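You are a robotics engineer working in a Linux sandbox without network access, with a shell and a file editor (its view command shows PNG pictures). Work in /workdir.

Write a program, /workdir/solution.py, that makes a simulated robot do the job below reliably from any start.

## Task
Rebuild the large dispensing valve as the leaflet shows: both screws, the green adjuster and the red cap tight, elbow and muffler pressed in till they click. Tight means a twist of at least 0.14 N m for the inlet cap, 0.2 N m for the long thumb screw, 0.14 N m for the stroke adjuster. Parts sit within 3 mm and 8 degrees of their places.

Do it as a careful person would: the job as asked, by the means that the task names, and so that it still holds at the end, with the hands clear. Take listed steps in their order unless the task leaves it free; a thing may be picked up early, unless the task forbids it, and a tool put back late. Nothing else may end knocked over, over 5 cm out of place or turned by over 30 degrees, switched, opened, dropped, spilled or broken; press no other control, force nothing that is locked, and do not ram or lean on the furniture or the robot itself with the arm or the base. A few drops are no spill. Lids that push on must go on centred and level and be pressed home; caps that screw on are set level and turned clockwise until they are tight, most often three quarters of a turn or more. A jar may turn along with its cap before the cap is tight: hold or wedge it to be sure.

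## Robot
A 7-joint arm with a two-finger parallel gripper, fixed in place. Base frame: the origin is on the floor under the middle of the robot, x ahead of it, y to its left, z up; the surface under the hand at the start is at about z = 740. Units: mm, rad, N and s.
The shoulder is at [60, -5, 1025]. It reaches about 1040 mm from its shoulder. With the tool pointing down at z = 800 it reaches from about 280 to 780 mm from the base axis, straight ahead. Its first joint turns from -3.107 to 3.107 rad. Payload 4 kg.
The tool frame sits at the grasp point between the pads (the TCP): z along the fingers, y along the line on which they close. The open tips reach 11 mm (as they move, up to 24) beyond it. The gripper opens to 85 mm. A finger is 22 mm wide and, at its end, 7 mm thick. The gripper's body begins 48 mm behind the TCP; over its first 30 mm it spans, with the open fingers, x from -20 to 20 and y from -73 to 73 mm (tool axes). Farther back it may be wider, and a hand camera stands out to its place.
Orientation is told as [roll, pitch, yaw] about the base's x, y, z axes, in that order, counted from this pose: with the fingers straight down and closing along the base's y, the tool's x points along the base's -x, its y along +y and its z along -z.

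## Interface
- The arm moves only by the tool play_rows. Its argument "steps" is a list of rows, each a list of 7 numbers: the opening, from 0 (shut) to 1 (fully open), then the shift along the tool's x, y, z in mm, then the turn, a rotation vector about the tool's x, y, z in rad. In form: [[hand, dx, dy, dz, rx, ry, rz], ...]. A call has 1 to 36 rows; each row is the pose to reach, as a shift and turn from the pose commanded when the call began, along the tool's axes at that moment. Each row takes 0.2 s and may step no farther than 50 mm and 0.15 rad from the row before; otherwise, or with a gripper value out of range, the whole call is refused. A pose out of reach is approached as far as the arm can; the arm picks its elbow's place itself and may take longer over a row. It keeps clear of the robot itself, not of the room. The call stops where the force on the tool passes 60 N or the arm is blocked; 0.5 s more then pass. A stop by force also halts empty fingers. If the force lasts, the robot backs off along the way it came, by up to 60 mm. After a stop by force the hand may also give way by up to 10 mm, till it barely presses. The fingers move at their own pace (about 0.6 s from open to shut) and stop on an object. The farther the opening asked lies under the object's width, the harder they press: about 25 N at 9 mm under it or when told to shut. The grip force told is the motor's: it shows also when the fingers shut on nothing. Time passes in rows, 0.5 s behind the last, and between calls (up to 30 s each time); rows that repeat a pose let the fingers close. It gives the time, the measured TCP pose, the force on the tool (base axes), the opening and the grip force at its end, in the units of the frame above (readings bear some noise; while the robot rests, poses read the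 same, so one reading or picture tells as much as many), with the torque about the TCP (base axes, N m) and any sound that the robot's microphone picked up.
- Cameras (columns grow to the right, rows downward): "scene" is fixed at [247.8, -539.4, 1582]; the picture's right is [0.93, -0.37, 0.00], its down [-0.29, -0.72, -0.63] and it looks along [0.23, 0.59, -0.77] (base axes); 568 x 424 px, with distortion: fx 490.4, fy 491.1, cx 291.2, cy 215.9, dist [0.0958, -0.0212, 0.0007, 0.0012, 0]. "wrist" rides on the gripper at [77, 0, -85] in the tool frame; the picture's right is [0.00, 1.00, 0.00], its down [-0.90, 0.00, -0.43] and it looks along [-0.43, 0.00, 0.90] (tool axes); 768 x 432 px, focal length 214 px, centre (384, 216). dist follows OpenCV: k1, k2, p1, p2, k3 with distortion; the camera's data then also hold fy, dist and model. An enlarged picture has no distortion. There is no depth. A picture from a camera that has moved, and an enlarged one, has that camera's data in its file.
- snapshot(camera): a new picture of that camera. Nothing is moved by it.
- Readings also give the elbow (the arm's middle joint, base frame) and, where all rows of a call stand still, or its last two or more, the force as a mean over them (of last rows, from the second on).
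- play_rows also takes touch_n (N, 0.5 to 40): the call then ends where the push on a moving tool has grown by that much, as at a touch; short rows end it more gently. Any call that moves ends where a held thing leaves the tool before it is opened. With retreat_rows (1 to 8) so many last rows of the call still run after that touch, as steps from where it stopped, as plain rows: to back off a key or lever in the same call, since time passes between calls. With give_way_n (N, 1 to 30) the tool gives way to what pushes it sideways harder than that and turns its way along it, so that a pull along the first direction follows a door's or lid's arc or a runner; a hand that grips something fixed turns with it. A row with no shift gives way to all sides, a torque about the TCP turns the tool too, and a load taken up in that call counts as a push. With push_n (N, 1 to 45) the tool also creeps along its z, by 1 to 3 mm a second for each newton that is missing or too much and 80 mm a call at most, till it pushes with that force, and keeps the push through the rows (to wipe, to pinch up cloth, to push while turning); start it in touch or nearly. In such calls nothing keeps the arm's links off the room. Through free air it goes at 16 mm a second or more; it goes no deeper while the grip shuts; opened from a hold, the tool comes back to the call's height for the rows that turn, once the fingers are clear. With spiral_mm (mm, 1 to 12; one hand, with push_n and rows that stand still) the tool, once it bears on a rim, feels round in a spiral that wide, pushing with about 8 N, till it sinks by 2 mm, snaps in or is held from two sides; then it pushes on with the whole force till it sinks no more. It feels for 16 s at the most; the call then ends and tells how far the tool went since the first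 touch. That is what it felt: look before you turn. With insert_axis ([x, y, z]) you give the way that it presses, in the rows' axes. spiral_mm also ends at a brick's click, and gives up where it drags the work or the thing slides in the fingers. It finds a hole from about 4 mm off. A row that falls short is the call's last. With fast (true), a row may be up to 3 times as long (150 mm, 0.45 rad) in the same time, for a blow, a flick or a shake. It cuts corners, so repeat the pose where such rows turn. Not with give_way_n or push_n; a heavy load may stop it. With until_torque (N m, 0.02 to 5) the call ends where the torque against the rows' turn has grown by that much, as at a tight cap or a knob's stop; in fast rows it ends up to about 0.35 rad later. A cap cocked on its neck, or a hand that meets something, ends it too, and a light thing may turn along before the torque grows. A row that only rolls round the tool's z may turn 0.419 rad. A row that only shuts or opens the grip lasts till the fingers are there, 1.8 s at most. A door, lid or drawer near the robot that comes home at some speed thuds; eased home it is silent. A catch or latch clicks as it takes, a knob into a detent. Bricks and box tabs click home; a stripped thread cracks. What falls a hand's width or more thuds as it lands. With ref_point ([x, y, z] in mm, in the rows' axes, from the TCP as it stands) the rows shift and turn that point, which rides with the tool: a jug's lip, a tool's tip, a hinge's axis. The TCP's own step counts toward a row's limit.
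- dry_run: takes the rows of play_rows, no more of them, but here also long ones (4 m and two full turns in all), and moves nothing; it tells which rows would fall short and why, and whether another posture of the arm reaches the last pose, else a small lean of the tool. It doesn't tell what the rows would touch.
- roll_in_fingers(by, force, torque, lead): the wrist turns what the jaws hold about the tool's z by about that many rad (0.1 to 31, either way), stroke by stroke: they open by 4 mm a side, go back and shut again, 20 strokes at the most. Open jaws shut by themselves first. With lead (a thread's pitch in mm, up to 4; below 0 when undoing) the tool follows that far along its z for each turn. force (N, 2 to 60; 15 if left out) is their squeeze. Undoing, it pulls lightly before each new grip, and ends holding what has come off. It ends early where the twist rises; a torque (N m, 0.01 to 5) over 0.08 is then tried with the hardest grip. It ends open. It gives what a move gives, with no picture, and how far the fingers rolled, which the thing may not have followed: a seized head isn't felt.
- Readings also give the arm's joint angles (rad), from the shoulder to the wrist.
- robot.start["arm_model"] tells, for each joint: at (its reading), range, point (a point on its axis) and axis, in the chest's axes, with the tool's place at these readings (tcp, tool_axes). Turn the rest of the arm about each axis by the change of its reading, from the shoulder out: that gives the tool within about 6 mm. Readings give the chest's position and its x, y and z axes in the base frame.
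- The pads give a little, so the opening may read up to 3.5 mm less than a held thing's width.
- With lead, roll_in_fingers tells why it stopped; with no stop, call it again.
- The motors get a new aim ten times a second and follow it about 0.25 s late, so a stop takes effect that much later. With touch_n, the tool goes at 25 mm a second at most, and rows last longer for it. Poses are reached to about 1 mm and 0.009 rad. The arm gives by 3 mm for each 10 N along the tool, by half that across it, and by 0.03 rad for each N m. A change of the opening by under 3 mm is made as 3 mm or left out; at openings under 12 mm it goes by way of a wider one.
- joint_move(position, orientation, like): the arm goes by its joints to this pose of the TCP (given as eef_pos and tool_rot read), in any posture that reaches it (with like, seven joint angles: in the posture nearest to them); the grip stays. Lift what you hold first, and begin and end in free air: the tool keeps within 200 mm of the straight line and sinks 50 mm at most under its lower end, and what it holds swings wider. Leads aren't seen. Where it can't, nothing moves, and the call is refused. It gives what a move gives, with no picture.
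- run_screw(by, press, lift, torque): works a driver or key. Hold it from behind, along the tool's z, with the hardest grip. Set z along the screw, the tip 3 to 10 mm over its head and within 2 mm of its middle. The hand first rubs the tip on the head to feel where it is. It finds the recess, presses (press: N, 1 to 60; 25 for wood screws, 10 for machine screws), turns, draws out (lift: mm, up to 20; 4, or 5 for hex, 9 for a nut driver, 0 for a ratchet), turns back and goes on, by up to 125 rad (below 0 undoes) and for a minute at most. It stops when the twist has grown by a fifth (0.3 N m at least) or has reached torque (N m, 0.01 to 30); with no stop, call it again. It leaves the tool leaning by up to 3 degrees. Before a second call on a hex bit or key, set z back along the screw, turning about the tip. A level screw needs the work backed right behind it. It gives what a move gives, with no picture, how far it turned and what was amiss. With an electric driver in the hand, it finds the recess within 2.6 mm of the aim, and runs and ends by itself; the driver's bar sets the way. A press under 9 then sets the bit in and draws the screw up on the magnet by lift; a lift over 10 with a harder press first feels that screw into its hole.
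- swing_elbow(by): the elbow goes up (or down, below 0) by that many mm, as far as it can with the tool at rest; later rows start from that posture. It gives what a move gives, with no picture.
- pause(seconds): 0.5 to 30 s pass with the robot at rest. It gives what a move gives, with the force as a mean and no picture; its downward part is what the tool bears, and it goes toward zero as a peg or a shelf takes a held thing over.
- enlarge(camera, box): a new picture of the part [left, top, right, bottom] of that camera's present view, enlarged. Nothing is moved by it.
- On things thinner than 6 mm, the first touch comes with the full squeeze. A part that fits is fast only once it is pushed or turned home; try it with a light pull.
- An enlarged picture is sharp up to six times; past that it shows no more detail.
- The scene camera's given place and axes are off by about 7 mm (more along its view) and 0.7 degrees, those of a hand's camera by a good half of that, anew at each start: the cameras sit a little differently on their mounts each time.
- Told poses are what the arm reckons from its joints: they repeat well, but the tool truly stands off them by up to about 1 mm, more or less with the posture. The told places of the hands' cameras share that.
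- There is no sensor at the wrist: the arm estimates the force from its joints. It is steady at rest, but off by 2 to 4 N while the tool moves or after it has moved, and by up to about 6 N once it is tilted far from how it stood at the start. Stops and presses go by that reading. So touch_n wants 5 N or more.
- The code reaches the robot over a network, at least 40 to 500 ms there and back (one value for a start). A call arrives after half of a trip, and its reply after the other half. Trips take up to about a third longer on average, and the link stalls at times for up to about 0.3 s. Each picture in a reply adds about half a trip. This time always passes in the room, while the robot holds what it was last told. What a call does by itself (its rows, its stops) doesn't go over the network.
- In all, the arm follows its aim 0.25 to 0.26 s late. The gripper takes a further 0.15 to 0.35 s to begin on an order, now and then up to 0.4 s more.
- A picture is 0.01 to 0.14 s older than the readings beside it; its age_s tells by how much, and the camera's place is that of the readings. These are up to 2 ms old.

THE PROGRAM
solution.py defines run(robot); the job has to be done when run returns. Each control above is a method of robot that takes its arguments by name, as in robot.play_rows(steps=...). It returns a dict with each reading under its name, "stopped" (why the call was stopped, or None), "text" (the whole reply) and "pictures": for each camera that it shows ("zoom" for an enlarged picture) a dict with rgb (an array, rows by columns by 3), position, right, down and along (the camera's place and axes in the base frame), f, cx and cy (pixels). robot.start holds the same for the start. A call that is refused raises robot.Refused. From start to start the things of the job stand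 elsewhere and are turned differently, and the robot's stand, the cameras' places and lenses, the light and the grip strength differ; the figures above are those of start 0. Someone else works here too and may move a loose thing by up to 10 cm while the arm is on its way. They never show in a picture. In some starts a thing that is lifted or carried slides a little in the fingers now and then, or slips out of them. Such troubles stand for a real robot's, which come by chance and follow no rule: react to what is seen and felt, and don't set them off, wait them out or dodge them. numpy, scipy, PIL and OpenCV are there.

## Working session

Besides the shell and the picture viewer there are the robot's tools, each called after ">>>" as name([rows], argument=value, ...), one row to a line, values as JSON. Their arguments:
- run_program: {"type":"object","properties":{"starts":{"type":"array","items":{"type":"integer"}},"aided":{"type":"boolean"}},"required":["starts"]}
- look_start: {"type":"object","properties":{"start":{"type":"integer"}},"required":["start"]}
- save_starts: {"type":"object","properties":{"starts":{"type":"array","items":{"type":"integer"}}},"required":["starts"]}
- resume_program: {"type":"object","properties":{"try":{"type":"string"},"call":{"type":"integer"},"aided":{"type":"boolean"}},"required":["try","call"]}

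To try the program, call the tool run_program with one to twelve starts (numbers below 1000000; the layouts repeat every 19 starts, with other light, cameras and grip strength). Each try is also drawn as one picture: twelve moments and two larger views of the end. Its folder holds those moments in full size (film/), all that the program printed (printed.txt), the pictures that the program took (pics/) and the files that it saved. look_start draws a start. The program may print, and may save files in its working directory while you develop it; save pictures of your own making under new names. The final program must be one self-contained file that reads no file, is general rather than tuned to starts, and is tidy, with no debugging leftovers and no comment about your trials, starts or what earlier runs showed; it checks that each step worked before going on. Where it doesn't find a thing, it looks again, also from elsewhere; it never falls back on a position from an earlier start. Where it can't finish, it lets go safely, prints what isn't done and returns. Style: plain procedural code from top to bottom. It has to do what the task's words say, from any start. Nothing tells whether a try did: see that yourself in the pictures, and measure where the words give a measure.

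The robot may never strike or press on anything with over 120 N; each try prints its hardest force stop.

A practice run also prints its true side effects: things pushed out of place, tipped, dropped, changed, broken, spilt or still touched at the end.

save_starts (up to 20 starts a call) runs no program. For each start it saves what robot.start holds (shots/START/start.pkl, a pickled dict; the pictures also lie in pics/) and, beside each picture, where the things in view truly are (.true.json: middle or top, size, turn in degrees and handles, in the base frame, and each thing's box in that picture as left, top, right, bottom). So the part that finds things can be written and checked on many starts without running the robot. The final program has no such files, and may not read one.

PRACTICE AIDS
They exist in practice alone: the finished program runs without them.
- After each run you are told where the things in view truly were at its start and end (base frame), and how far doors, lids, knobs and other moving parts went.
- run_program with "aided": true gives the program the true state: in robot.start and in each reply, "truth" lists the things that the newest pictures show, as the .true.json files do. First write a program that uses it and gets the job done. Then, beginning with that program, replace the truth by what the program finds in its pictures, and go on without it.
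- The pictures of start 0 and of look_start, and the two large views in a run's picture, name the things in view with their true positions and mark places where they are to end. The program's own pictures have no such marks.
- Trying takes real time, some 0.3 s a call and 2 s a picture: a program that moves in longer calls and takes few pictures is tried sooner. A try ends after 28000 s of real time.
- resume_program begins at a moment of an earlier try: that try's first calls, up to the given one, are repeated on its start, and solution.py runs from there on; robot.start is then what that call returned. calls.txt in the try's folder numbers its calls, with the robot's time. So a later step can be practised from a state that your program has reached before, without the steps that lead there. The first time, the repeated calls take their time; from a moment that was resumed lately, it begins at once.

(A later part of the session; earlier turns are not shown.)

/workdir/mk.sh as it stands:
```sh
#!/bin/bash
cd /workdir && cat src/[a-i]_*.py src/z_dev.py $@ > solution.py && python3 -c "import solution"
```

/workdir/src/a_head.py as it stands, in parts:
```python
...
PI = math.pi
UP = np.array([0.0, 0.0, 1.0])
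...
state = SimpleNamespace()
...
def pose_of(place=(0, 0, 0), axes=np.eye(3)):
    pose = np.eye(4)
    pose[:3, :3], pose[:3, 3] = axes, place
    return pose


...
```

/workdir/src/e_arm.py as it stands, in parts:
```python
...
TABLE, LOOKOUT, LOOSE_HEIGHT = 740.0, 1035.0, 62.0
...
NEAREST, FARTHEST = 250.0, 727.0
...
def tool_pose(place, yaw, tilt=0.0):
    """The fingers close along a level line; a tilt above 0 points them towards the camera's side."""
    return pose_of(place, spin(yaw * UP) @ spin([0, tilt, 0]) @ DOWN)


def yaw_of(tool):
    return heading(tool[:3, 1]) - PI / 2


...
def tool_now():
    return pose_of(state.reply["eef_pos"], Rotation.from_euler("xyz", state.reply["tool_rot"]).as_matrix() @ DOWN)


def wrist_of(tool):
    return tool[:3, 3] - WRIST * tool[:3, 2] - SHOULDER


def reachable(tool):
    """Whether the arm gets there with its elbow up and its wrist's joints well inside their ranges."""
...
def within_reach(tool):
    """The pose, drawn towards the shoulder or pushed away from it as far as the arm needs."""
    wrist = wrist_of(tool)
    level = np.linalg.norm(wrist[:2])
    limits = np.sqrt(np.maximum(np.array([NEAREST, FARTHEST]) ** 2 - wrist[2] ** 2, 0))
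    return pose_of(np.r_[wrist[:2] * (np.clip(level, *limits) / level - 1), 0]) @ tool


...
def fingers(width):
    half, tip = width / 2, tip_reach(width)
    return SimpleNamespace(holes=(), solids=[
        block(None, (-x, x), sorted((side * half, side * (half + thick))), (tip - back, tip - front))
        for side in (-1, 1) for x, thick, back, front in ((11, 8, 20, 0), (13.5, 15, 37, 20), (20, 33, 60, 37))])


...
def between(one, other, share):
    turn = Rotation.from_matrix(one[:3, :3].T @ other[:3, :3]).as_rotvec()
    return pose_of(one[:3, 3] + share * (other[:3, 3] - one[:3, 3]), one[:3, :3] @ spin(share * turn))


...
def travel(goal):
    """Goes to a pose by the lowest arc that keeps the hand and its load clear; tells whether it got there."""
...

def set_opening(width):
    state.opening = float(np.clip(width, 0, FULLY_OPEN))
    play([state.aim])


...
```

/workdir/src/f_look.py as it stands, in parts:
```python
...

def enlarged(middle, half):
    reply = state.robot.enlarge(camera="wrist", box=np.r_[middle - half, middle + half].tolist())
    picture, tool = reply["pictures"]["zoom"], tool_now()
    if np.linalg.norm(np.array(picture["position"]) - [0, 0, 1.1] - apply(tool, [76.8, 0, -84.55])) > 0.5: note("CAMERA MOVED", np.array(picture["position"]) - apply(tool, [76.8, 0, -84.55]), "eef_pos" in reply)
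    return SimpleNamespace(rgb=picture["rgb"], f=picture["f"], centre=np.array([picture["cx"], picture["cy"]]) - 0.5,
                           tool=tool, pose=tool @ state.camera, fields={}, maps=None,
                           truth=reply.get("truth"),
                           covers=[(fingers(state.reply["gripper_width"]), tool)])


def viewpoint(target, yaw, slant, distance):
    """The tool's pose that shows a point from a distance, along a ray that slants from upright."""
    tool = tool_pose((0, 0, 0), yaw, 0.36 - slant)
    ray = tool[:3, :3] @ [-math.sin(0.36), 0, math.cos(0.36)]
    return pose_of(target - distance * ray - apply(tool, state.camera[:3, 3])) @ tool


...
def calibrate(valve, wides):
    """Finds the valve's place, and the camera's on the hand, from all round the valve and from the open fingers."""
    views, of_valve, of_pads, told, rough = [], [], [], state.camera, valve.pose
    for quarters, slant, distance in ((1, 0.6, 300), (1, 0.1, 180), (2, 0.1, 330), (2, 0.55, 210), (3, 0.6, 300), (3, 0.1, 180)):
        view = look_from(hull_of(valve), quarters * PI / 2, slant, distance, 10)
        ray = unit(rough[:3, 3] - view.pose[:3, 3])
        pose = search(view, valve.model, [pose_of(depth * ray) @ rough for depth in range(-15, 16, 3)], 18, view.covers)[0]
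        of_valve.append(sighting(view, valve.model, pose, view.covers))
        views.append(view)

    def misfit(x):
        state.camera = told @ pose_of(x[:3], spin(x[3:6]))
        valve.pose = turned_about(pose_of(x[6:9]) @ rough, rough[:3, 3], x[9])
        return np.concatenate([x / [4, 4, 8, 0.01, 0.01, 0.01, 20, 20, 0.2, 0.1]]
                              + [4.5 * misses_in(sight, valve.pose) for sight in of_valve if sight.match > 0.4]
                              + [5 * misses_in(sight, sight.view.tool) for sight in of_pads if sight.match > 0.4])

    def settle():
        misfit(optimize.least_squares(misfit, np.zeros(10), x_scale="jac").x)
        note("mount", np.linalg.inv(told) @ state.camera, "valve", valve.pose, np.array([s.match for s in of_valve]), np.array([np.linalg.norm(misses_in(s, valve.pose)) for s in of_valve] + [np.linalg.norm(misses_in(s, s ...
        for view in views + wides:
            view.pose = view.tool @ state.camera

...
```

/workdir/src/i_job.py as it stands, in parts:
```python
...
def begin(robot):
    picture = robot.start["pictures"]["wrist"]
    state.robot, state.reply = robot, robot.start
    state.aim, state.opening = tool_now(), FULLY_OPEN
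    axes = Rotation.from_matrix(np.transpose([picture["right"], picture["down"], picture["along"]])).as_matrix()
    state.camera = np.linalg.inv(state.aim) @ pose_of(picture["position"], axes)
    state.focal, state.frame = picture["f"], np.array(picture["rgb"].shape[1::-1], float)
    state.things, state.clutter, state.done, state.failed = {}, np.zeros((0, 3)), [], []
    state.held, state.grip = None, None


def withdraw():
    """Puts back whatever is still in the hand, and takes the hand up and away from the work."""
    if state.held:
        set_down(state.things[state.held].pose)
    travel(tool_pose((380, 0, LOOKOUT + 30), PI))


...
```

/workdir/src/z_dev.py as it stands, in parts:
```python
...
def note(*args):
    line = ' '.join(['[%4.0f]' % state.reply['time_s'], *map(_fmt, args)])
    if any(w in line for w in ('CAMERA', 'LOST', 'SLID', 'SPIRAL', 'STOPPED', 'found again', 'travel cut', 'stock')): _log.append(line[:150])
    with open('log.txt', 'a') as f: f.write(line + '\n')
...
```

>>> run_program(starts=[39,40,41,42,43,44,45])

```text
start 39: the program ran to its end; ended at 116 s after 52 calls; force stops 0; side effects: none; picture: runs/023_start39/film.png
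truly, at the start (base frame, mm): carbide seat middle [449.0, 313.0, 749.0], turned -85.0 degrees; lantern ring middle [517.0, 474.0, 747.0], turned 150.0 degrees; stem packing middle [666.0, 468.0, 746.0], turned 11.0 degrees; isolator plate middle [448.0, -234.0, 746.0], turned -88.0 degrees; air cylinder middle [493.0, -24.0, 767.0], turned 76.0 degrees; buffer ring middle [316.0, 24.0, 746.0], turned 42.0 degrees; closing spring middle [459.0, 237.0, 753.0], turned -41.0 degrees; spring cup middle [377.0, 385.0, 745.0], turned 9.0 degrees; cylinder cover middle [376.0, 149.0, 755.0], turned 156.0 degrees; inlet strainer middle [669.0, 22.0, 754.0], turned -155.0 degrees; needle piston middle [386.0, -15.0, 754.0], turned -170.0 degrees; inlet cap middle [456.0, 406.0, 755.0], turned -165.0 degrees; long thumb screw middle [618.0, -38.0, 803.0], turned -90.0 degrees; long thumb screw middle [618.0, -162.0, 803.0], turned -90.0 degrees; stroke adjuster middle [397.0, 242.0, 750.0], turned -138.0 degrees; air elbow middle [665.0, 158.0, 746.0], turned -73.0 degrees
truly, at the end (base frame, mm): carbide seat middle [449.0, 313.0, 749.0], turned -85.0 degrees; lantern ring middle [517.0, 474.0, 747.0], turned 150.0 degrees; stem packing middle [666.0, 468.0, 746.0], turned 11.0 degrees; isolator plate middle [448.0, -234.0, 746.0], turned -88.0 degrees; air cylinder middle [493.0, -24.0, 767.0], turned 76.0 degrees; buffer ring middle [316.0, 24.0, 746.0], turned 42.0 degrees; closing spring middle [459.0, 237.0, 753.0], turned -41.0 degrees; spring cup middle [377.0, 385.0, 745.0], turned 9.0 degrees; cylinder cover middle [376.0, 149.0, 755.0], turned 156.0 degrees; inlet strainer middle [669.0, 22.0, 754.0], turned -155.0 degrees; needle piston middle [386.0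, -15.0, 754.0], turned -170.0 degrees; inlet cap middle [456.0, 406.0, 755.0], turned -165.0 degrees; long thumb screw middle [618.0, -38.0, 803.0], turned -90.0 degrees; long thumb screw middle [618.0, -162.0, 803.0], turned -90.0 degrees; stroke adjuster middle [397.0, 242.0, 750.0], turned -138.0 degrees; air elbow middle [665.0, 158.0, 746.0], turned -73.0 degrees
[  10] CAMERA MOVED [0.46, -0.28, 1.03] False
[  10] CAMERA MOVED [0.56, -0.48, 1.03] False
[  18] CAMERA MOVED [0.42, 0.27, 1.34] False
[  21] CAMERA MOVED [0.62, -0.33, 1.3] False
[  21] CAMERA MOVED [0.62, -0.23, 1.4] False
[  22] CAMERA MOVED [0.43, -0.33, 1.12] False
[  25] CAMERA MOVED [0.32, -0.36, 0.95] False
[  25] CAMERA MOVED [0.32, -0.36, 0.95] False
[  28] CAMERA MOVED [0.52, -0.23, 1.05] False
[  30] CAMERA MOVED [-0.22, -0.12, 1.66] False
[  33] CAMERA MOVED [0.5, 0.05, 1.3] False
[  33] CAMERA MOVED [0.5, 0.15, 1.3] False
done 0

start 40: the program ran to its end; ended at 115 s after 52 calls; force stops 0; side effects: none; picture: runs/023_start40/film.png
truly, at the start (base frame, mm): carbide seat middle [688.0, 340.0, 749.0], turned -142.0 degrees; lantern ring middle [424.0, 248.0, 747.0], turned 7.0 degrees; stem packing middle [497.0, 283.0, 746.0], turned -69.0 degrees; isolator plate middle [357.0, 81.0, 746.0], turned 174.0 degrees; air cylinder middle [517.0, -289.0, 767.0], turned 162.0 degrees; buffer ring middle [612.0, 21.0, 746.0], turned -176.0 degrees; closing spring middle [447.0, 59.0, 753.0], turned 74.0 degrees; spring cup middle [397.0, 201.0, 745.0], turned 2.0 degrees; cylinder cover middle [432.0, -179.0, 755.0], turned 150.0 degrees; inlet strainer middle [415.0, 298.0, 754.0], turned -141.0 degrees; needle piston middle [623.0, 92.0, 754.0], turned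 128.0 degrees; inlet cap middle [615.0, -77.0, 755.0], turned -146.0 degrees; long thumb screw middle [618.0, -188.0, 803.0], turned -90.0 degrees; long thumb screw middle [618.0, -312.0, 803.0], turned -90.0 degrees; stroke adjuster middle [493.0, 153.0, 751.0], turned -162.0 degrees; air elbow middle [399.0, 141.0, 746.0], turned -27.0 degrees
truly, at the end (base frame, mm): carbide seat middle [688.0, 340.0, 749.0], turned -142.0 degrees; lantern ring middle [424.0, 248.0, 747.0], turned 7.0 degrees; stem packing middle [497.0, 283.0, 746.0], turned -69.0 degrees; isolator plate middle [357.0, 81.0, 746.0], turned 174.0 degrees; air cylinder middle [517.0, -289.0, 767.0], turned 162.0 degrees; buffer ring middle [612.0, 21.0, 746.0], turned -176.0 degrees; closing spring middle [447.0, 59.0, 753.0], turned 74.0 degrees; spring cup middle [397.0, 201.0, 745.0], turned 2.0 degrees; cylinder cover middle [432.0, -179.0, 755.0], turned 150.0 degrees; inlet strainer middle [415.0, 298.0, 754.0], turned -141.0 degrees; needle piston middle [623.0, 92.0, 754.0], turned 128.0 degrees; inlet cap middle [615.0, -77.0, 755.0], turned -146.0 degrees; long thumb screw middle [618.0, -188.0, 803.0], turned -90.0 degrees; long thumb screw middle [618.0, -312.0, 803.0], turned -90.0 degrees; stroke adjuster middle [493.0, 153.0, 751.0], turned -162.0 degrees; air elbow middle [399.0, 141.0, 746.0], turned -27.0 degrees
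[   7] CAMERA MOVED [0.41, -0.29, 0.96] False
[   7] CAMERA MOVED [0.31, -0.39, 0.86] False
[  10] CAMERA MOVED [0.02, -0.53, 1.01] False
[  10] CAMERA MOVED [0.12, -0.73, 1.01] False
[  12] CAMERA MOVED [0.16, -0.58, 1.13] False
[  12] CAMERA MOVED [0.26, -0.78, 1.23] False
[  21] CAMERA MOVED [-0.38, -0.53, 1.21] False
[  21] CAMERA MOVED [-0.48, -0.63, 1.31] False
[  29] CAMERA MOVED [0.07, -0.62, 1.19] False
[  29] CAMERA MOVED [-0.03, -0.62, 0.99] False
[  35] CAMERA MOVED [0.38, -0.28, 0.86] False
[  35] CAMERA MOVED [0.38, -0.08, 0.76] False
done 0

start 41: the program ran to its end; ended at 119 s after 52 calls; force stops 0; side effects: none; picture: runs/023_start41/film.png
truly, at the start (base frame, mm): carbide seat middle [623.0, 314.0, 749.0], turned 153.0 degrees; lantern ring middle [369.0, 185.0, 747.0], turned 179.0 degrees; stem packing middle [347.0, 74.0, 746.0], turned -54.0 degrees; isolator plate middle [614.0, -60.0, 746.0], turned -131.0 degrees; air cylinder middle [439.0, -127.0, 767.0], turned -175.0 degrees; buffer ring middle [744.0, 349.0, 746.0], turned 61.0 degrees; closing spring middle [390.0, 118.0, 753.0], turned -127.0 degrees; spring cup middle [360.0, 288.0, 745.0], turned -118.0 degrees; cylinder cover middle [382.0, -253.0, 755.0], turned 48.0 degrees; inlet strainer middle [300.0, 40.0, 754.0], turned 71.0 degrees; needle piston middle [365.0, -403.0, 754.0], turned 9.0 degrees; inlet cap middle [454.0, 177.0, 755.0], turned 135.0 degrees; long thumb screw middle [568.0, -188.0, 803.0], turned -90.0 degrees; long thumb screw middle [568.0, -312.0, 803.0], turned -90.0 degrees; stroke adjuster middle [537.0, 16.0, 751.0], turned -67.0 degrees; air elbow middle [450.0, 297.0, 746.0], turned -24.0 degrees
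truly, at the end (base frame, mm): carbide seat middle [623.0, 314.0, 749.0], turned 153.0 degrees; lantern ring middle [369.0, 185.0, 747.0], turned 179.0 degrees; stem packing middle [347.0, 74.0, 746.0], turned -54.0 degrees; isolator plate middle [614.0, -60.0, 746.0], turned -131.0 degrees; air cylinder middle [439.0, -127.0, 767.0], turned -175.0 degrees; buffer ring middle [744.0, 349.0, 746.0], turned 61.0 degrees; closing spring middle [390.0, 118.0, 753.0], turned -127.0 degrees; spring cup middle [360.0, 288.0, 745.0], turned -118.0 degrees; cylinder cover middle [382.0, -253.0, 755.0], turned 48.0 degrees; inlet strainer middle [300.0, 40.0, 754.0], turned 71.0 degrees; needle piston middle [365.0, -403.0, 754.0], turned 9.0 degrees; inlet cap middle [454.0, 177.0, 755.0], turned 135.0 degrees; long thumb screw middle [568.0, -188.0, 803.0], turned -90.0 degrees; long thumb screw middle [568.0, -312.0, 803.0], turned -90.0 degrees; stroke adjuster middle [537.0, 16.0, 751.0], turned -67.0 degrees; air elbow middle [450.0, 297.0, 746.0], turned -24.0 degrees
[   7] CAMERA MOVED [0.62, -0.32, 1.03] False
[   7] CAMERA MOVED [0.52, -0.32, 1.13] False
[  13] CAMERA MOVED [0.45, 0.21, 1.36] False
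[  13] CAMERA MOVED [0.55, 0.41, 1.36] False
[  15] CAMERA MOVED [-0.08, -0.54, 1.2] False
[  15] CAMERA MOVED [-0.28, -0.64, 1.3] False
[  18] CAMERA MOVED [0.51, -0.7, 1.01] False
[  18] CAMERA MOVED [0.61, -1.0, 1.01] False
[  21] CAMERA MOVED [0.31, -0.4, 1.01] False
[  27] CAMERA MOVED [0.33, 0.36, 0.72] False
[  30] CAMERA MOVED [0.53, 0.26, 0.92] False
[  30] CAMERA MOVED [0.53, 0.16, 1.02] False
done 0

start 42: the program ran to its end; ended at 115 s after 52 calls; force stops 0; side effects: none; picture: runs/023_start42/film.png
truly, at the start (base frame, mm): carbide seat middle [466.0, 156.0, 749.0], turned 54.0 degrees; lantern ring middle [566.0, 286.0, 747.0], turned 129.0 degrees; stem packing middle [834.0, 378.0, 746.0], turned -114.0 degrees; isolator plate middle [451.0, -90.0, 746.0], turned -32.0 degrees; air cylinder middle [592.0, -207.0, 767.0], turned 170.0 degrees; buffer ring middle [681.0, 73.0, 746.0], turned 148.0 degrees; closing spring middle [540.0, 415.0, 753.0], turned -140.0 degrees; spring cup middle [632.0, 419.0, 745.0], turned 94.0 degrees; cylinder cover middle [566.0, -45.0, 755.0], turned -91.0 degrees; inlet strainer middle [612.0, 337.0, 754.0], turned 19.0 degrees; needle piston middle [475.0, 62.0, 754.0], turned 71.0 degrees; inlet cap middle [666.0, 16.0, 755.0], turned -117.0 degrees; long thumb screw middle [718.0, -38.0, 803.0], turned -90.0 degrees; long thumb screw middle [718.0, -162.0, 803.0], turned -90.0 degrees; stroke adjuster middle [489.0, 313.0, 751.0], turned 131.0 degrees; air elbow middle [719.0, 224.0, 746.0], turned 31.0 degrees
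truly, at the end (base frame, mm): carbide seat middle [466.0, 156.0, 749.0], turned 54.0 degrees; lantern ring middle [566.0, 286.0, 747.0], turned 129.0 degrees; stem packing middle [834.0, 378.0, 746.0], turned -114.0 degrees; isolator plate middle [451.0, -90.0, 746.0], turned -32.0 degrees; air cylinder middle [592.0, -207.0, 767.0], turned 170.0 degrees; buffer ring middle [681.0, 73.0, 746.0], turned 148.0 degrees; closing spring middle [540.0, 415.0, 753.0], turned -140.0 degrees; spring cup middle [632.0, 419.0, 745.0], turned 94.0 degrees; cylinder cover middle [566.0, -45.0, 755.0], turned -91.0 degrees; inlet strainer middle [612.0, 337.0, 754.0], turned 19.0 degrees; needle piston middle [475.0, 62.0, 754.0], turned 71.0 degrees; inlet cap middle [666.0, 16.0, 755.0], turned -117.0 degrees; long thumb screw middle [718.0, -38.0, 803.0], turned -90.0 degrees; long thumb screw middle [718.0, -162.0, 803.0], turned -90.0 degrees; stroke adjuster middle [489.0, 313.0, 751.0], turned 131.0 degrees; air elbow middle [719.0, 224.0, 746.0], turned 31.0 degrees
[   6] travel cut None (118.23701980696559, 0.6706937654423095) time_s: 6.1
eef_pos: [412.2, 284.9, 1124.2]
tool_rot: [-0.005, 0.017, -2.471]
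contact_
[  10] CAMERA MOVED [0.56, -0.09, 1.53] False
[  10] CAMERA MOVED [0.56, 0.01, 1.53] False
[  13] CAMERA MOVED [0.56, 0.25, 0.93] False
[  13] CAMERA MOVED [0.46, 0.25, 0.93] False
[  19] CAMERA MOVED [0.52, -0.4, 1.04] False
[  22] travel cut None (65.09715943725304, 0.0031373430791972806) time_s: 22.5
eef_pos: [512.1, 287.3, 1035.1]
tool_rot: [-0.002, 0.167, 3.14]
contact
[  22] CAMERA MOVED [0.42, -0.13, 1.36] False
[  24] travel cut None (121.18141920611015, 0.1476490807072132) time_s: 24.1
eef_pos: [515.2, 287.5, 1036.1]
tool_rot: [0.002, 0.176, 3.142]
contact_f
[  28] CAMERA MOVED [0.5, 0.46, 1.14] False
[  28] CAMERA MOVED [0.5, 0.66, 1.24] False
[  31] CAMERA MOVED [0.32, 0.33, 1.31] False
done 0

start 43: the program ran to its end; ended at 118 s after 52 calls; force stops 0; side effects: none; picture: runs/023_start43/film.png
truly, at the start (base frame, mm): carbide seat middle [395.0, 256.0, 749.0], turned -99.0 degrees; lantern ring middle [511.0, -165.0, 747.0], turned 155.0 degrees; stem packing middle [348.0, 205.0, 746.0], turned -90.0 degrees; isolator plate middle [716.0, -344.0, 746.0], turned 12.0 degrees; air cylinder middle [355.0, -209.0, 767.0], turned 32.0 degrees; buffer ring middle [583.0, 125.0, 746.0], turned -142.0 degrees; closing spring middle [461.0, 320.0, 753.0], turned 47.0 degrees; spring cup middle [310.0, 249.0, 745.0], turned -24.0 degrees; cylinder cover middle [393.0, -31.0, 755.0], turned -17.0 degrees; inlet strainer middle [600.0, 80.0, 754.0], turned 19.0 degrees; needle piston middle [537.0, -326.0, 754.0], turned 162.0 degrees; inlet cap middle [683.0, -20.0, 755.0], turned 178.0 degrees; long thumb screw middle [618.0, -188.0, 803.0], turned -90.0 degrees; long thumb screw middle [618.0, -312.0, 803.0],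 turned -90.0 degrees; stroke adjuster middle [627.0, 18.0, 751.0], turned 90.0 degrees; air elbow middle [416.0, 58.0, 746.0], turned -20.0 degrees
truly, at the end (base frame, mm): carbide seat middle [395.0, 256.0, 749.0], turned -99.0 degrees; lantern ring middle [511.0, -165.0, 747.0], turned 155.0 degrees; stem packing middle [348.0, 205.0, 746.0], turned -90.0 degrees; isolator plate middle [716.0, -344.0, 746.0], turned 12.0 degrees; air cylinder middle [355.0, -209.0, 767.0], turned 32.0 degrees; buffer ring middle [583.0, 125.0, 746.0], turned -142.0 degrees; closing spring middle [461.0, 320.0, 753.0], turned 47.0 degrees; spring cup middle [310.0, 249.0, 745.0], turned -24.0 degrees; cylinder cover middle [393.0, -31.0, 755.0], turned -17.0 degrees; inlet strainer middle [600.0, 80.0, 754.0], turned 19.0 degrees; needle piston middle [537.0, -326.0, 754.0], turned 162.0 degrees; inlet cap middle [683.0, -20.0, 755.0], turned 178.0 degrees; long thumb screw middle [618.0, -188.0, 803.0], turned -90.0 degrees; long thumb screw middle [618.0, -312.0, 803.0], turned -90.0 degrees; stroke adjuster middle [627.0, 18.0, 751.0], turned 90.0 degrees; air elbow middle [416.0, 58.0, 746.0], turned -20.0 degrees
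[  10] CAMERA MOVED [0.46, -0.4, 0.83] False
[  15] CAMERA MOVED [-0.48, 0.3, 1.06] False
[  18] CAMERA MOVED [0.21, 0.57, 0.81] False
[  22] CAMERA MOVED [0.32, 0.58, 0.94] False
[  24] CAMERA MOVED [-0.3, 0.43, 1.04] False
[  24] CAMERA MOVED [-0.5, 0.33, 1.04] False
[  32] CAMERA MOVED [-0.31, 0.35, 1.53] False
[  32] CAMERA MOVED [-0.31, 0.45, 1.23] False
[  36] CAMERA MOVED [0.2, 0.65, 0.8] False
[  36] CAMERA MOVED [0.2, 0.75, 0.7] False
[  39] CAMERA MOVED [0.3, 0.77, 0.5] False
[  39] CAMERA MOVED [0.3, 0.97, 0.6] False
done 0

start 44: the program ran to its end; ended at 125 s after 52 calls; force stops 0; side effects: none; picture: runs/023_start44/film.png
truly, at the start (base frame, mm): carbide seat middle [591.0, 189.0, 749.0], turned 87.0 degrees; lantern ring middle [672.0, 366.0, 747.0], turned -95.0 degrees; stem packing middle [391.0, 354.0, 746.0], turned -69.0 degrees; isolator plate middle [311.0, 77.0, 746.0], turned 34.0 degrees; air cylinder middle [472.0, -128.0, 767.0], turned 151.0 degrees; buffer ring middle [498.0, 332.0, 746.0], turned 54.0 degrees; closing spring middle [414.0, 271.0, 753.0], turned -175.0 degrees; spring cup middle [265.0, 258.0, 745.0], turned 112.0 degrees; cylinder cover middle [450.0, -26.0, 755.0], turned -4.0 degrees; inlet strainer middle [509.0, 229.0, 754.0], turned -150.0 degrees; needle piston middle [461.0, -274.0, 754.0], turned -79.0 degrees; inlet cap middle [462.0, 248.0, 755.0], turned 167.0 degrees; long thumb screw middle [568.0, -88.0, 803.0], turned -90.0 degrees; long thumb screw middle [568.0, -212.0, 803.0], turned -90.0 degrees; stroke adjuster middle [632.0, 89.0, 751.0], turned 62.0 degrees; air elbow middle [332.0, 424.0, 746.0], turned -50.0 degrees
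truly, at the end (base frame, mm): carbide seat middle [591.0, 189.0, 749.0], turned 87.0 degrees; lantern ring middle [672.0, 366.0, 747.0], turned -95.0 degrees; stem packing middle [391.0, 354.0, 746.0], turned -69.0 degrees; isolator plate middle [311.0, 77.0, 746.0], turned 34.0 degrees; air cylinder middle [472.0, -128.0, 767.0], turned 151.0 degrees; buffer ring middle [498.0, 332.0, 746.0], turned 54.0 degrees; closing spring middle [414.0, 271.0, 753.0], turned -175.0 degrees; spring cup middle [265.0, 258.0, 745.0], turned 112.0 degrees; cylinder cover middle [450.0, -26.0, 755.0], turned -4.0 degrees; inlet strainer middle [509.0, 229.0, 754.0], turned -150.0 degrees; needle piston middle [461.0, -274.0, 754.0], turned -79.0 degrees; inlet cap middle [462.0, 248.0, 755.0], turned 167.0 degrees; long thumb screw middle [568.0, -88.0, 803.0], turned -90.0 degrees; long thumb screw middle [568.0, -212.0, 803.0], turned -90.0 degrees; stroke adjuster middle [632.0, 89.0, 751.0], turned 62.0 degrees; air elbow middle [332.0, 424.0, 746.0], turned -50.0 degrees
[  11] CAMERA MOVED [0.16, 0.68, 1.03] False
[  11] CAMERA MOVED [0.16, 0.58, 1.03] False
[  14] CAMERA MOVED [0.29, 0.88, 1.18] False
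[  14] CAMERA MOVED [0.29, 0.98, 1.18] False
[  26] CAMERA MOVED [-0.0, 0.51, 2.44] False
[  26] CAMERA MOVED [-0.0, 0.41, 2.34] False
[  30] CAMERA MOVED [0.01, 1.07, 1.24] False
[  30] CAMERA MOVED [0.11, 1.27, 1.14] False
[  34] CAMERA MOVED [0.01, 0.6, 1.05] False
[  34] CAMERA MOVED [0.01, 0.7, 1.15] False
[  40] CAMERA MOVED [0.0, 0.62, 1.1] False
[  40] CAMERA MOVED [0.0, 0.62, 1.2] False
done 0

start 45: the program ran to its end; ended at 118 s after 52 calls; force stops 0; side effects: none; picture: runs/023_start45/film.png
truly, at the start (base frame, mm): carbide seat middle [650.0, -33.0, 749.0], turned 69.0 degrees; lantern ring middle [459.0, -121.0, 747.0], turned -144.0 degrees; stem packing middle [427.0, 65.0, 746.0], turned -178.0 degrees; isolator plate middle [421.0, -302.0, 746.0], turned 50.0 degrees; air cylinder middle [453.0, -402.0, 767.0], turned -3.0 degrees; buffer ring middle [322.0, 197.0, 746.0], turned -127.0 degrees; closing spring middle [515.0, 187.0, 753.0], turned 138.0 degrees; spring cup middle [450.0, -28.0, 745.0], turned 132.0 degrees; cylinder cover middle [333.0, 63.0, 755.0], turned 76.0 degrees; inlet strainer middle [399.0, 22.0, 754.0], turned -113.0 degrees; needle piston middle [374.0, -169.0, 754.0], turned 142.0 degrees; inlet cap middle [402.0, 245.0, 755.0], turned -141.0 degrees; long thumb screw middle [618.0, -188.0, 803.0], turned -90.0 degrees; long thumb screw middle [618.0, -312.0, 803.0], turned -90.0 degrees; stroke adjuster middle [461.0, 127.0, 751.0], turned 114.0 degrees; air elbow middle [532.0, 240.0, 746.0], turned -9.0 degrees
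truly, at the end (base frame, mm): carbide seat middle [650.0, -33.0, 749.0], turned 69.0 degrees; lantern ring middle [459.0, -121.0, 747.0], turned -144.0 degrees; stem packing middle [427.0, 65.0, 746.0], turned -178.0 degrees; isolator plate middle [421.0, -302.0, 746.0], turned 50.0 degrees; air cylinder middle [453.0, -402.0, 767.0], turned -3.0 degrees; buffer ring middle [322.0, 197.0, 746.0], turned -127.0 degrees; closing spring middle [515.0, 187.0, 753.0], turned 138.0 degrees; spring cup middle [450.0, -28.0, 745.0], turned 132.0 degrees; cylinder cover middle [333.0, 63.0, 755.0], turned 76.0 degrees; inlet strainer middle [399.0, 22.0, 754.0], turned -113.0 degrees; needle piston middle [374.0, -169.0, 754.0], turned 142.0 degrees; inlet cap middle [402.0, 245.0, 755.0], turned -141.0 degrees; long thumb screw middle [618.0, -188.0, 803.0], turned -90.0 degrees; long thumb screw middle [618.0, -312.0, 803.0], turned -90.0 degrees; stroke adjuster middle [461.0, 127.0, 751.0], turned 114.0 degrees; air elbow middle [532.0, 240.0, 746.0], turned -9.0 degrees
[  10] CAMERA MOVED [0.56, -0.04, 1.53] False
[  10] CAMERA MOVED [0.56, -0.04, 1.53] False
[  13] CAMERA MOVED [0.46, -0.22, 1.33] False
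[  13] CAMERA MOVED [0.46, -0.12, 1.43] False
[  14] CAMERA MOVED [0.73, 0.09, 1.52] False
[  14] CAMERA MOVED [0.93, -0.01, 1.72] False
[  17] CAMERA MOVED [0.52, 0.25, 1.0] False
[  17] CAMERA MOVED [0.62, 0.45, 0.9] False
[  20] CAMERA MOVED [0.7, 0.3, 1.29] False
[  20] CAMERA MOVED [0.8, 0.4, 1.19] False
[  22] CAMERA MOVED [0.52, 0.05, 1.45] False
[  25] CAMERA MOVED [0.52, -0.21, 1.25] False
done 0
```

```bash
cd /workdir; grep -A22 "travel cut" runs/023_start42/log.txt | grep -v CAMERA | cut -c1-330 | head -60; grep -h "mount\|stock\|screw in rack" runs/023_*/log.txt | cut -c1-230 | grep -v "^.\{7\}mount.*\] \[[^]]*\] \[\([0-9.]*, \)\{5\}[0-9.]*\]$"
```

```text
[   6] travel cut None (118.23701980696559, 0.6706937654423095) time_s: 6.1
eef_pos: [412.2, 284.9, 1124.2]
tool_rot: [-0.005, 0.017, -2.471]
contact_force: [-0.5, -1.6, 1.6]
ft_torque: [0.31, -0.2, 0.03]
gripper_width: 85.0
finger_force: 0.1
joint angles: [3.056, -0.719, 1.529, 1.246, 0.757, 1.824, -0.625]
elbow: [332.0, -11.9, 1345.9]
out of reach, approached as far as the arm can: row 2 (row 2: joint 1 at its end (1 is at the shoulder); short by 14.0 mm and 0.122 rad)
joints allow a turn about the tool's z of: [2.443, -3.665]
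chest position: [-0.1, 0.1, 1025.1]
chest axes: [[1.0, 0.0, 0.0], [0.0, 1.0, 0.0], [0.0, 0.0, 1.0]]
[  22] travel cut None (65.09715943725304, 0.0031373430791972806) time_s: 22.5
eef_pos: [512.1, 287.3, 1035.1]
tool_rot: [-0.002, 0.167, 3.14]
contact_force: [-0.3, -3.4, 2.2]
ft_torque: [0.49, -0.07, 0.08]
gripper_width: 85.0
finger_force: 0.0
joint angles: [3.061, -0.843, 1.66, 1.346, 1.004, 1.602, -1.255]
elbow: [369.9, -11.9, 1309.1]
out of reach, approached as far as the arm can: row 8 (row 8: joint 1 at its end (1 is at the shoulder); short by 28.0 mm and 0.0 rad)
joints allow a turn about the tool's z of: [1.745, -4.363]
chest position: [-0.1, 0.1, 1025.1]
chest axes: [[1.0, 0.0001, 0.0], [-0.0001, 1.0, 0.0], [0.0, 0.0, 1.0]]
[  24] travel cut None (121.18141920611015, 0.1476490807072132) time_s: 24.1
eef_pos: [515.2, 287.5, 1036.1]
tool_rot: [0.002, 0.176, 3.142]
contact_force: [-1.0, -2.2, 2.7]
ft_torque: [0.29, -0.11, -0.02]
gripper_width: 85.0
finger_force: 0.0
joint angles: [3.065, -0.843, 1.663, 1.34, 1.011, 1.6, -1.251]
elbow: [370.0, -11.1, 1309.8]
out of reach, approached as far as the arm can: row 1 (row 1: joint 1 at its end (1 is at the shoulder); short by 28.0 mm and 0.035 rad)
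joints allow a turn about the tool's z of: [1.745, -4.363]
chest position: [-0.1, 0.1, 1025.1]
chest axes: [[1.0, 0.0, 0.0], [0.0, 1.0, 0.0], [0.0, 0.0, 1.0]]
[  40] travel cut None (133.6627708431713, 0.0019075058669829378) time_s: 40.4
eef_pos: [763.0, 217.7, 1035.2]
tool_rot: [-0.002, 0.478, 3.14]
contact_force: [-0.6, -1.9, -1.6]
ft_torque: [0.29, -0.19, 0.07]
gripper_width: 85.0
finger_force: 0.0
joint angles: [3.061, -1.091, 1.613, 0.915, 1.518, 1.51, -0.843]
elbow: [429.9, -18.0, 1225.0]
out of reach, approached as far as the arm can: row 6 (row 6: joint 1 at its end (1 is at the shoulder); short by 23.0 mm and 0.0 rad)
joints allow a turn about the tool's z of: [2.094, -3.84]
chest position: [-0.1, 0.1, 1025.1]
chest axes: [[1.0, 0.0001, 0.0], [-0.0001, 1.0, 0.0], [0.0, 0.0, 1.0]]
[  54] travel cut None (205.14811860909205, 1.677487195685069) time_s: 54.2
eef_pos: [761.8, 214.9, 1035.6]
tool_rot: [-0.002, 0.478, 3.122]
contact_force: [-0.3, -0.5, -0.7]
ft_torque: [0.14, -0.05, -0.05]
gripper_width: 85.0
finger_force: 0.1
joint angles: [3.058, -1.096, 1.59, 0.922, 1.543, 1.529, -0.864]
[  72] mount <[2.45, 0.2, -6.52] [0.0007, -0.0014, 0.0001]> valve <[517.97, 129.51, 812.06] [-0.0, 0.0, 1.5714]> [0.72, 0.68, 0.71, 0.63, 0.63, 0.69] [0.19, 0.21, 0.2, 0.21, 0.23, 0.17]
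[  72] mount <[2.41, 0.42, -6.21] [0.0015, -0.0013, 0.0009]> valve <[517.93, 129.58, 812.04] [-0.0, 0.0, 1.5707]> [0.72, 0.68, 0.71, 0.63, 0.66, 0.69] [0.2, 0.18, 0.21, 0.26, 0.24, 0.16, 0.2, 0.19]
[ 106] screw in rack 0.36 [-0.72, -62.74, 4.0]
[ 106] screw in rack 0.00 [-3.37, 0.9, 4.0]
[ 106] screw in rack 0.36 [0.61, 63.01, 4.0]
[ 106] stock {} missing []
[  70] mount <[-1.02, -1.99, -0.29] [0.0043, 0.002, -0.0038]> valve <[518.31, -19.78, 812.04] [-0.0, -0.0, 1.569]> [0.72, 0.67, 0.71, 0.62, 0.66, 0.69] [0.21, 0.25, 0.15, 0.2, 0.23, 0.17]
[  70] mount <[-1.2, -1.78, -0.34] [0.0048, 0.0028, -0.0058]> valve <[518.35, -19.76, 812.05] [-0.0, -0.0, 1.5712]> [0.72, 0.67, 0.71, 0.62, 0.67, 0.69] [0.21, 0.21, 0.16, 0.23, 0.23, 0.2, 0.19, 0.17]
[ 104] screw in rack 0.33 [-0.93, 62.28, 4.0]
[ 104] screw in rack 0.00 [-12.97, 0.04, 4.0]
[ 104] screw in rack 0.34 [-0.69, -62.95, 4.0]
[ 104] stock {'piston': 0.29} missing []
[  75] mount <[-3.18, -1.23, -9.44] [0.0064, 0.0048, -0.0006]> valve <[468.07, -20.08, 811.99] [0.0, 0.0, 1.5729]> [0.71, 0.68, 0.71, 0.64, 0.63, 0.68] [0.17, 0.25, 0.22, 0.16, 0.25, 0.23]
[  75] mount <[-3.35, -1.39, -9.44] [0.0057, 0.0053, 0.0014]> valve <[468.01, -20.03, 811.98] [0.0, 0.0, 1.5714]> [0.71, 0.68, 0.72, 0.64, 0.67, 0.68] [0.18, 0.24, 0.17, 0.15, 0.26, 0.25, 0.2, 0.21]
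[ 109] screw in rack 0.32 [-0.92, 62.9, 4.0]
[ 109] screw in rack 0.00 [-1.77, -0.06, 4.0]
[ 109] screw in rack 0.32 [-0.36, -62.84, 4.0]
[ 109] stock {'piston': 0.26} missing []
[  71] mount <[-1.3, 0.92, -4.59] [0.0005, 0.0053, 0.0046]> valve <[619.05, 130.08, 812.02] [-0.0, -0.0, 1.5714]> [0.53, 0.65, 0.72, 0.66, 0.65, 0.68] [0.36, 0.31, 0.34, 0.4, 0.24, 0.22]
[  71] mount <[-2.69, 1.0, -4.66] [-0.0003, 0.0096, 0.0049]> valve <[618.57, 130.01, 812.03] [-0.0, -0.0, 1.5712]> [0.65, 0.65, 0.69, 0.67, 0.66, 0.69] [0.15, 0.36, 0.4, 0.34, 0.32, 0.27, 0.2, 0.21]
[ 105] screw in rack 0.35 [-0.86, -62.75, 4.0]
[ 105] screw in rack 0.07 [2.63, 0.86, 4.0]
[ 105] screw in rack 0.35 [0.04, 63.07, 4.0]
[ 105] stock {'tall rack': 0.29, 'piston': 0.28} missing []
[  76] mount <[1.02, -0.33, 0.34] [-0.0042, 0.0002, 0.0024]> valve <[518.32, -20.57, 811.97] [-0.0, -0.0, 1.5693]> [0.72, 0.67, 0.71, 0.64, 0.66, 0.68] [0.25, 0.26, 0.13, 0.11, 0.28, 0.19]
[  76] mount <[0.93, -0.15, 0.33] [-0.0036, 0.0005, 0.0025]> valve <[518.32, -20.58, 811.99] [-0.0, -0.0, 1.5692]> [0.72, 0.67, 0.72, 0.64, 0.66, 0.68] [0.25, 0.3, 0.13, 0.1, 0.24, 0.2, 0.18, 0.17]
[ 109] screw in rack 0.32 [-0.07, 62.15, 4.0]
[ 109] screw in rack 0.01 [-2.59, -7.57, 4.0]
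[ 109] screw in rack 0.30 [-0.33, -62.85, 4.0]
[ 109] stock {} missing []
[  81] mount <[-2.34, 0.58, 4.91] [0.0038, 0.0043, -0.0012]> valve <[467.85, 79.81, 811.95] [0.0, -0.0, 1.5729]> [0.71, 0.68, 0.7, 0.61, 0.66, 0.69] [0.16, 0.19, 0.16, 0.2, 0.29, 0.22]
[  81] mount <[-2.17, 0.38, 5.05] [0.0031, 0.0037, -0.0004]> valve <[467.83, 79.84, 811.92] [0.0, -0.0, 1.572]> [0.71, 0.68, 0.7, 0.63, 0.66, 0.69] [0.17, 0.15, 0.17, 0.2, 0.32, 0.23, 0.19, 0.18]
[ 114] screw in rack 0.35 [-1.15, 62.21, 4.0]
[ 114] screw in rack 0.02 [-0.86, -0.05, 4.0]
[ 114] screw in rack 0.34 [-0.69, -62.76, 4.0]
[ 114] stock {'plate': 0.26, 'elbow': 0.29, 'piston': 0.24} missing []
[  73] mount <[1.73, -3.9, 0.96] [0.004, 0.0081, -0.0008]> valve <[517.93, -20.11, 812.04] [-0.0, -0.0, 1.5766]> [0.71, 0.68, 0.7, 0.61, 0.52, 0.67] [0.3, 0.34, 0.29, 0.2, 0.87, 0.29]
[  73] mount <[1.98, -4.46, 2.26] [0.002, 0.0069, 0.0039]> valve <[517.7, -19.92, 811.93] [-0.0, -0.0, 1.5712]> [0.72, 0.69, 0.69, 0.63, 0.63, 0.67] [0.21, 0.19, 0.19, 0.22, 0.25, 0.22, 0.19, 0.17]
[ 107] screw in rack 0.32 [0.04, 61.91, 4.0]
[ 107] screw in rack 0.00 [-1.8, -0.09, 4.0]
[ 107] screw in rack 0.33 [-0.66, -62.72, 4.0]
[ 107] stock {'cylinder': 0.28} missing []
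```

```bash
cd /workdir; python3 - <<'EOF'
import pickle,glob
for f in sorted(glob.glob('shots/*/start.pkl'),key=lambda f:int(f.split('/')[1])):
    d=pickle.load(open(f,'rb')); print(f.split('/')[1],d['eef_pos'],d['tool_rot'],d['joint angles'],d['elbow'])
d=pickle.load(open('shots/0/start.pkl','rb')); print(d['arm_model']); print(d.keys())
EOF
grep -l "travel cut" runs/0[12]*/log.txt; head -20 runs/023_start42/calls.txt
```

```text
0 [441.8, -127.6, 1094.0] [0.0, -0.002, 0.002] [0.002, 0.218, 0.424, 1.471, -0.089, 1.47, -2.719] [153.0, -5.9, 1435.0]
1 [479.8, -255.2, 1017.9] [0.0, 0.0, 0.002] [-0.188, 0.49, 0.588, 1.37, -0.271, 1.361, -2.361] [257.0, -44.0, 1394.1]
2 [418.5, 85.4, 1117.5] [0.001, -0.002, 0.0] [-0.723, 0.442, -1.464, 1.463, 0.44, 1.621, 2.435] [183.1, -122.9, 1408.0]
3 [470.2, -272.5, 1021.0] [0.0, 0.0, 0.0] [-0.286, 0.478, 0.492, 1.356, -0.223, 1.361, -2.363] [247.0, -61.0, 1397.2]
4 [266.0, 375.2, 1062.1] [0.0, 0.0, 0.0] [1.068, 0.286, 0.003, 1.466, -0.002, 1.389, 2.077] [121.9, 101.1, 1427.9]
5 [343.3, 305.7, 1096.8] [0.0, 0.0, 0.0] [0.784, 0.251, -0.047, 1.405, 0.01, 1.487, 2.311] [136.9, 69.9, 1432.0]
6 [425.2, 176.5, 1084.5] [0.0, 0.0, 0.0] [0.042, 0.269, -0.543, 1.463, 0.138, 1.449, 2.555] [169.1, -1.9, 1430.8]
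7 [400.5, 178.4, 1082.5] [0.0, 0.0, 0.0] [-0.03, 0.23, -0.646, 1.529, 0.138, 1.429, 2.517] [152.1, -9.0, 1434.9]
8 [443.2, 121.1, 1094.5] [0.0, 0.002, 0.002] [-0.476, 0.435, -1.204, 1.431, 0.403, 1.548, 2.44] [208.2, -87.0, 1408.8]
9 [485.8, 242.7, 1075.5] [-0.002, 0.0, 0.002] [0.286, 0.466, -0.394, 1.196, 0.175, 1.515, 2.489] [240.9, 46.9, 1401.9]
10 [251.7, 280.3, 1110.0] [0.0, -0.001, 0.0] [0.965, 0.063, -0.002, 1.588, 0.002, 1.491, 2.173] [79.0, 17.8, 1445.0]
11 [396.1, 136.1, 1036.1] [0.0, 0.0, 0.0] [-0.403, 0.278, -0.998, 1.705, 0.243, 1.292, 2.498] [158.0, -51.1, 1431.0]
12 [398.8, 228.9, 1126.5] [0.0, 0.0, 0.0] [0.407, 0.239, -0.248, 1.333, 0.058, 1.576, 2.494] [152.1, 33.8, 1434.0]
13 [454.5, 71.5, 1110.4] [0.0, 0.001, 0.0] [-0.565, 0.389, -1.119, 1.389, 0.346, 1.576, 2.623] [185.0, -90.1, 1416.1]
14 [468.3, 275.9, 1034.7] [0.002, 0.0, 0.002] [0.412, 0.473, -0.295, 1.3, 0.134, 1.388, 2.443] [236.1, 71.1, 1400.1]
15 [469.2, 126.2, 1052.7] [0.001, 0.0, 0.002] [-0.391, 0.49, -1.091, 1.466, 0.435, 1.443, 2.438] [235.0, -82.0, 1399.1]
16 [503.5, 19.7, 1051.1] [0.0, -0.001, 0.002] [-0.627, 0.553, -1.134, 1.419, 0.499, 1.48, 2.649] [230.0, -134.2, 1385.9]
17 [240.3, 392.1, 1058.9] [0.0, 0.0, 0.0] [1.114, 0.297, -0.03, 1.463, 0.009, 1.382, 1.997] [118.9, 108.2, 1427.2]
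18 [449.1, -306.1, 1056.5] [-0.002, 0.0, 0.0] [-0.433, 0.457, 0.396, 1.253, -0.171, 1.461, -2.332] [229.1, -84.1, 1400.8]
19 [458.4, -198.0, 1062.2] [0.0, 0.0, 0.002] [-0.031, 0.354, 0.634, 1.428, -0.209, 1.426, -2.477] [210.0, -11.0, 1418.0]
20 [460.0, 1.4, 1063.4] [0.0, 0.0, 0.0] [-0.845, 0.738, -1.653, 1.524, 0.74, 1.662, 2.386] [236.1, -216.9, 1340.0]
21 [454.5, 70.1, 1097.3] [0.0, -0.002, 0.0] [-0.67, 0.609, -1.532, 1.429, 0.613, 1.663, 2.353] [237.9, -155.0, 1373.2]
22 [365.8, 275.5, 1070.5] [0.0, 0.0, 0.002] [0.604, 0.251, -0.166, 1.492, 0.042, 1.401, 2.372] [147.9, 54.1, 1432.9]
23 [268.8, 372.7, 1040.5] [0.0, 0.0, 0.002] [1.028, 0.297, -0.038, 1.524, 0.01, 1.321, 2.075] [128.1, 101.9, 1426.9]
24 [415.1, 197.9, 1099.9] [0.0, 0.0, 0.0] [0.103, 0.267, -0.545, 1.415, 0.138, 1.497, 2.501] [168.0, 4.8, 1432.1]
25 [311.6, 326.5, 1032.4] [0.002, -0.002, 0.0] [0.841, 0.269, -0.091, 1.59, 0.024, 1.283, 2.206] [137.9, 79.1, 1431.0]
26 [366.0, -277.8, 1113.0] [0.0, 0.0, 0.0] [-0.421, 0.243, 0.431, 1.379, -0.101, 1.541, -2.297] [151.8, -48.1, 1433.0]
27 [449.8, 304.5, 1042.6] [0.0, 0.0, 0.002] [0.6, 0.457, -0.098, 1.276, 0.044, 1.41, 2.447] [216.0, 100.9, 1403.0]
28 [431.1, 160.3, 1124.2] [0.002, 0.0, -0.002] [-0.093, 0.279, -0.688, 1.347, 0.175, 1.576, 2.566] [171.0, -17.0, 1430.1]
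29 [429.2, -164.4, 1109.8] [0.0, 0.002, 0.002] [-0.108, 0.22, 0.41, 1.417, -0.086, 1.524, -2.627] [153.1, -16.0, 1435.0]
30 [359.9, -324.1, 1083.9] [0.0, 0.001, 0.002] [-0.586, 0.316, 0.347, 1.37, -0.105, 1.477, -2.213] [167.0, -78.1, 1424.0]
31 [427.5, -310.9, 1081.4] [-0.002, 0.0, 0.0] [-0.459, 0.417, 0.4, 1.237, -0.157, 1.517, -2.306] [212.0, -82.2, 1407.9]
32 [318.7, 331.2, 1091.0] [0.0, 0.002, 0.0] [0.918, 0.258, 0.021, 1.41, -0.007, 1.473, 2.243] [130.2, 82.0, 1431.9]
33 [440.6, -133.2, 1104.2] [0.0, -0.001, 0.002] [-0.007, 0.216, 0.435, 1.44, -0.091, 1.503, -2.704] [153.2, -6.0, 1435.0]
34 [456.4, -59.8, 1064.7] [0.0, -0.002, -0.002] [2.072, -0.77, 1.391, 1.573, 0.763, 1.693, 2.508] [208.0, -248.1, 1331.1]
35 [491.6, -231.9, 1031.2] [0.0, 0.0, 0.002] [-0.093, 0.49, 0.668, 1.346, -0.3, 1.405, -2.391] [259.9, -25.0, 1394.1]
36 [451.4, 241.8, 1081.2] [0.0, 0.0, 0.0] [0.319, 0.382, -0.358, 1.295, 0.131, 1.487, 2.478] [208.8, 42.9, 1415.9]
37 [458.1, -37.0, 1032.7] [0.0, 0.0, 0.0] [2.142, -0.859, 1.356, 1.656, 0.84, 1.676, 2.365] [239.0, -258.8, 1303.9]
1900 [452.0, -85.9, 1091.2] [0.0, -0.002, 0.002] [0.026, 0.211, 0.314, 1.48, -0.066, 1.459, -2.852] [150.0, -3.0, 1436.0]
{'at': [0.0014, 0.21729, 0.42324, 1.47201, -0.08919, 1.47027, -2.71905], 'range': [[-3.05433, 3.05433], [-2.19911, 2.19911], [-3.05433, 3.05433], [0.03491, 2.53073], [-3.05433, 3.05433], [-2.04204, 2.04204], [-3.05433, 3.05433]], 'point': [[60.0, 0.0, -128.4], [60.0, -5.4, 0.0], [105.4, -11.7, 205.4], [153.3, -5.8, 410.3], [345.0, -84.9, 389.0], [441.3, -127.9, 378.5], [441.5, -127.8, 211.1]], 'axis': [[0.0, 0.0, 1.0], [-0.0014, 1.0, 0.0], [-0.2156, -0.0003, -0.9765], [0.3998, 0.9123, -0.0886], [-0.9078, 0.4075, 0.0993], [0.4095, 0.9123, 0.0001], [-0.001, 0.0004, 1.0]], 'slides': [False, False, False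, False, False, False, False], 'tcp': [441.7, -127.9, 69.0], 'tool_axes': [[-1.0, -0.0006, -0.001], [-0.0006, 1.0, -0.0004], [0.001, -0.0004, -1.0]]}
dict_keys(['stopped', 'text', 'time_s', 'eef_pos', 'tool_rot', 'contact_force', 'ft_torque', 'gripper_width', 'finger_force', 'joint angles', 'elbow', 'chest position', 'chest axes', 'pictures', 'arm_model'])
runs/022_start29/log.txt
runs/023_start42/log.txt
1 4.7 s play_rows
2 6.1 s play_rows
3 6.4 s enlarge
4 6.8 s enlarge
5 9.9 s play_rows
6 10.1 s enlarge
7 10.4 s enlarge
8 13.3 s play_rows
9 13.6 s enlarge
10 13.9 s enlarge
11 15.8 s play_rows
12 16.0 s enlarge
13 16.4 s enlarge
14 19.3 s play_rows
15 19.5 s enlarge
16 19.9 s enlarge
17 22.5 s play_rows
18 22.7 s enlarge
19 23.1 s enlarge
20 24.1 s play_rows
```

```bash
cd /workdir; python3 - <<'EOF'
def sub(path, old, new):
    s=open(path).read(); assert s.count(old)==1, (path, old[:50], s.count(old)); open(path,'w').write(s.replace(old,new))
s=open('src/f_look.py').read()
a=s.index('def enlarged'); b=s.index('def viewpoint')
s=s[:a]+'''def told_camera(picture):
    """The camera's pose as a picture tells it, less the height by which it tops what the tool's readings imply."""
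    axes = Rotation.from_matrix(np.transpose([picture["right"], picture["down"], picture["along"]])).as_matrix()
    return pose_of(picture["position"] - 1.1 * UP, axes)


def enlarged(middle, half):
    reply = state.robot.enlarge(camera="wrist", box=np.r_[middle - half, middle + half].tolist())
    picture = reply["pictures"]["zoom"]
    tool = told_camera(picture) @ np.linalg.inv(state.mount)
    return SimpleNamespace(rgb=picture["rgb"], f=picture["f"], centre=np.array([picture["cx"], picture["cy"]]) - 0.5,
                           tool=tool, pose=tool @ state.camera, fields={}, maps=None,
                           truth=reply.get("truth"),
                           covers=[(fingers(state.reply["gripper_width"]), tool)])


'''+s[b:]
s=s.replace("views, of_valve, of_pads, told, rough = [], [], [], state.camera, valve.pose","views, of_valve, of_pads, rough = [], [], [], valve.pose").replace("state.camera = told @","state.camera = state.mount @").replace("np.linalg.inv(told)","np.linalg.inv(state.mount)")
open('src/f_look.py','w').write(s)
sub('src/i_job.py','''    axes = Rotation.from_matrix(np.transpose([picture["right"], picture["down"], picture["along"]])).as_matrix()
    state.camera = np.linalg.inv(state.aim) @ pose_of(picture["position"], axes)
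''','''    state.camera = state.mount = np.linalg.inv(state.aim) @ told_camera(picture)
''')
sub('src/i_job.py','''    state.held, state.grip = None, None
''','''    state.held, state.grip = None, None
    unwind()
''')
sub('src/i_job.py','travel(tool_pose((380, 0, LOOKOUT + 30), PI))','travel(HOME)')
sub('src/e_arm.py','''    """The pose, drawn towards the shoulder or pushed away from it as far as the arm needs."""
    wrist = wrist_of(tool)
    level = np.linalg.norm(wrist[:2])
    limits = np.sqrt(np.maximum(np.array([NEAREST, FARTHEST]) ** 2 - wrist[2] ** 2, 0))
    return pose_of(np.r_[wrist[:2] * (np.clip(level, *limits) / level - 1), 0]) @ tool
''','''    """The pose, drawn towards the shoulder or pushed away from it, and then straightened, as far as the arm needs."""
    for share in np.linspace(0, 1, 11):
        eased = between(tool, tool_pose(tool[:3, 3], yaw_of(tool)), share) if share else tool
        wrist = wrist_of(eased)
        level = np.linalg.norm(wrist[:2])
        limits = np.sqrt(np.maximum(np.array([NEAREST, FARTHEST]) ** 2 - wrist[2] ** 2, 0))
        eased = pose_of(np.r_[wrist[:2] * (np.clip(level, *limits) / level - 1), 0]) @ eased
        if reachable(eased):
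            break
    return eased
''')
sub('src/e_arm.py','def yaw_of(tool):','HOME = tool_pose((400, 0, 1100), PI)\n\n\ndef yaw_of(tool):')
sub('src/e_arm.py','def set_opening(width):','''def unwind():
    """Goes home by the joints, into the posture that has the elbow up and the wrist's joints mid-range."""
    try:
        state.reply = state.robot.joint_move(position=HOME[:3, 3].tolist(), orientation=[0, 0, PI],
                                             like=[0, 0.1, 0, 1.5, 0, 1.5, 0])
        state.aim = tool_now()
        note("unwound", np.array(state.reply["joint angles"]), state.aim, state.reply["stopped"])
    except state.robot.Refused as reason:
        note("REFUSED", reason)


def set_opening(width):''')
s=open('src/z_dev.py').read()
s=s.replace("'CAMERA', ","'REFUSED', ")
open('src/z_dev.py','w').write(s)
EOF
./mk.sh
```

```text
(no output)
```

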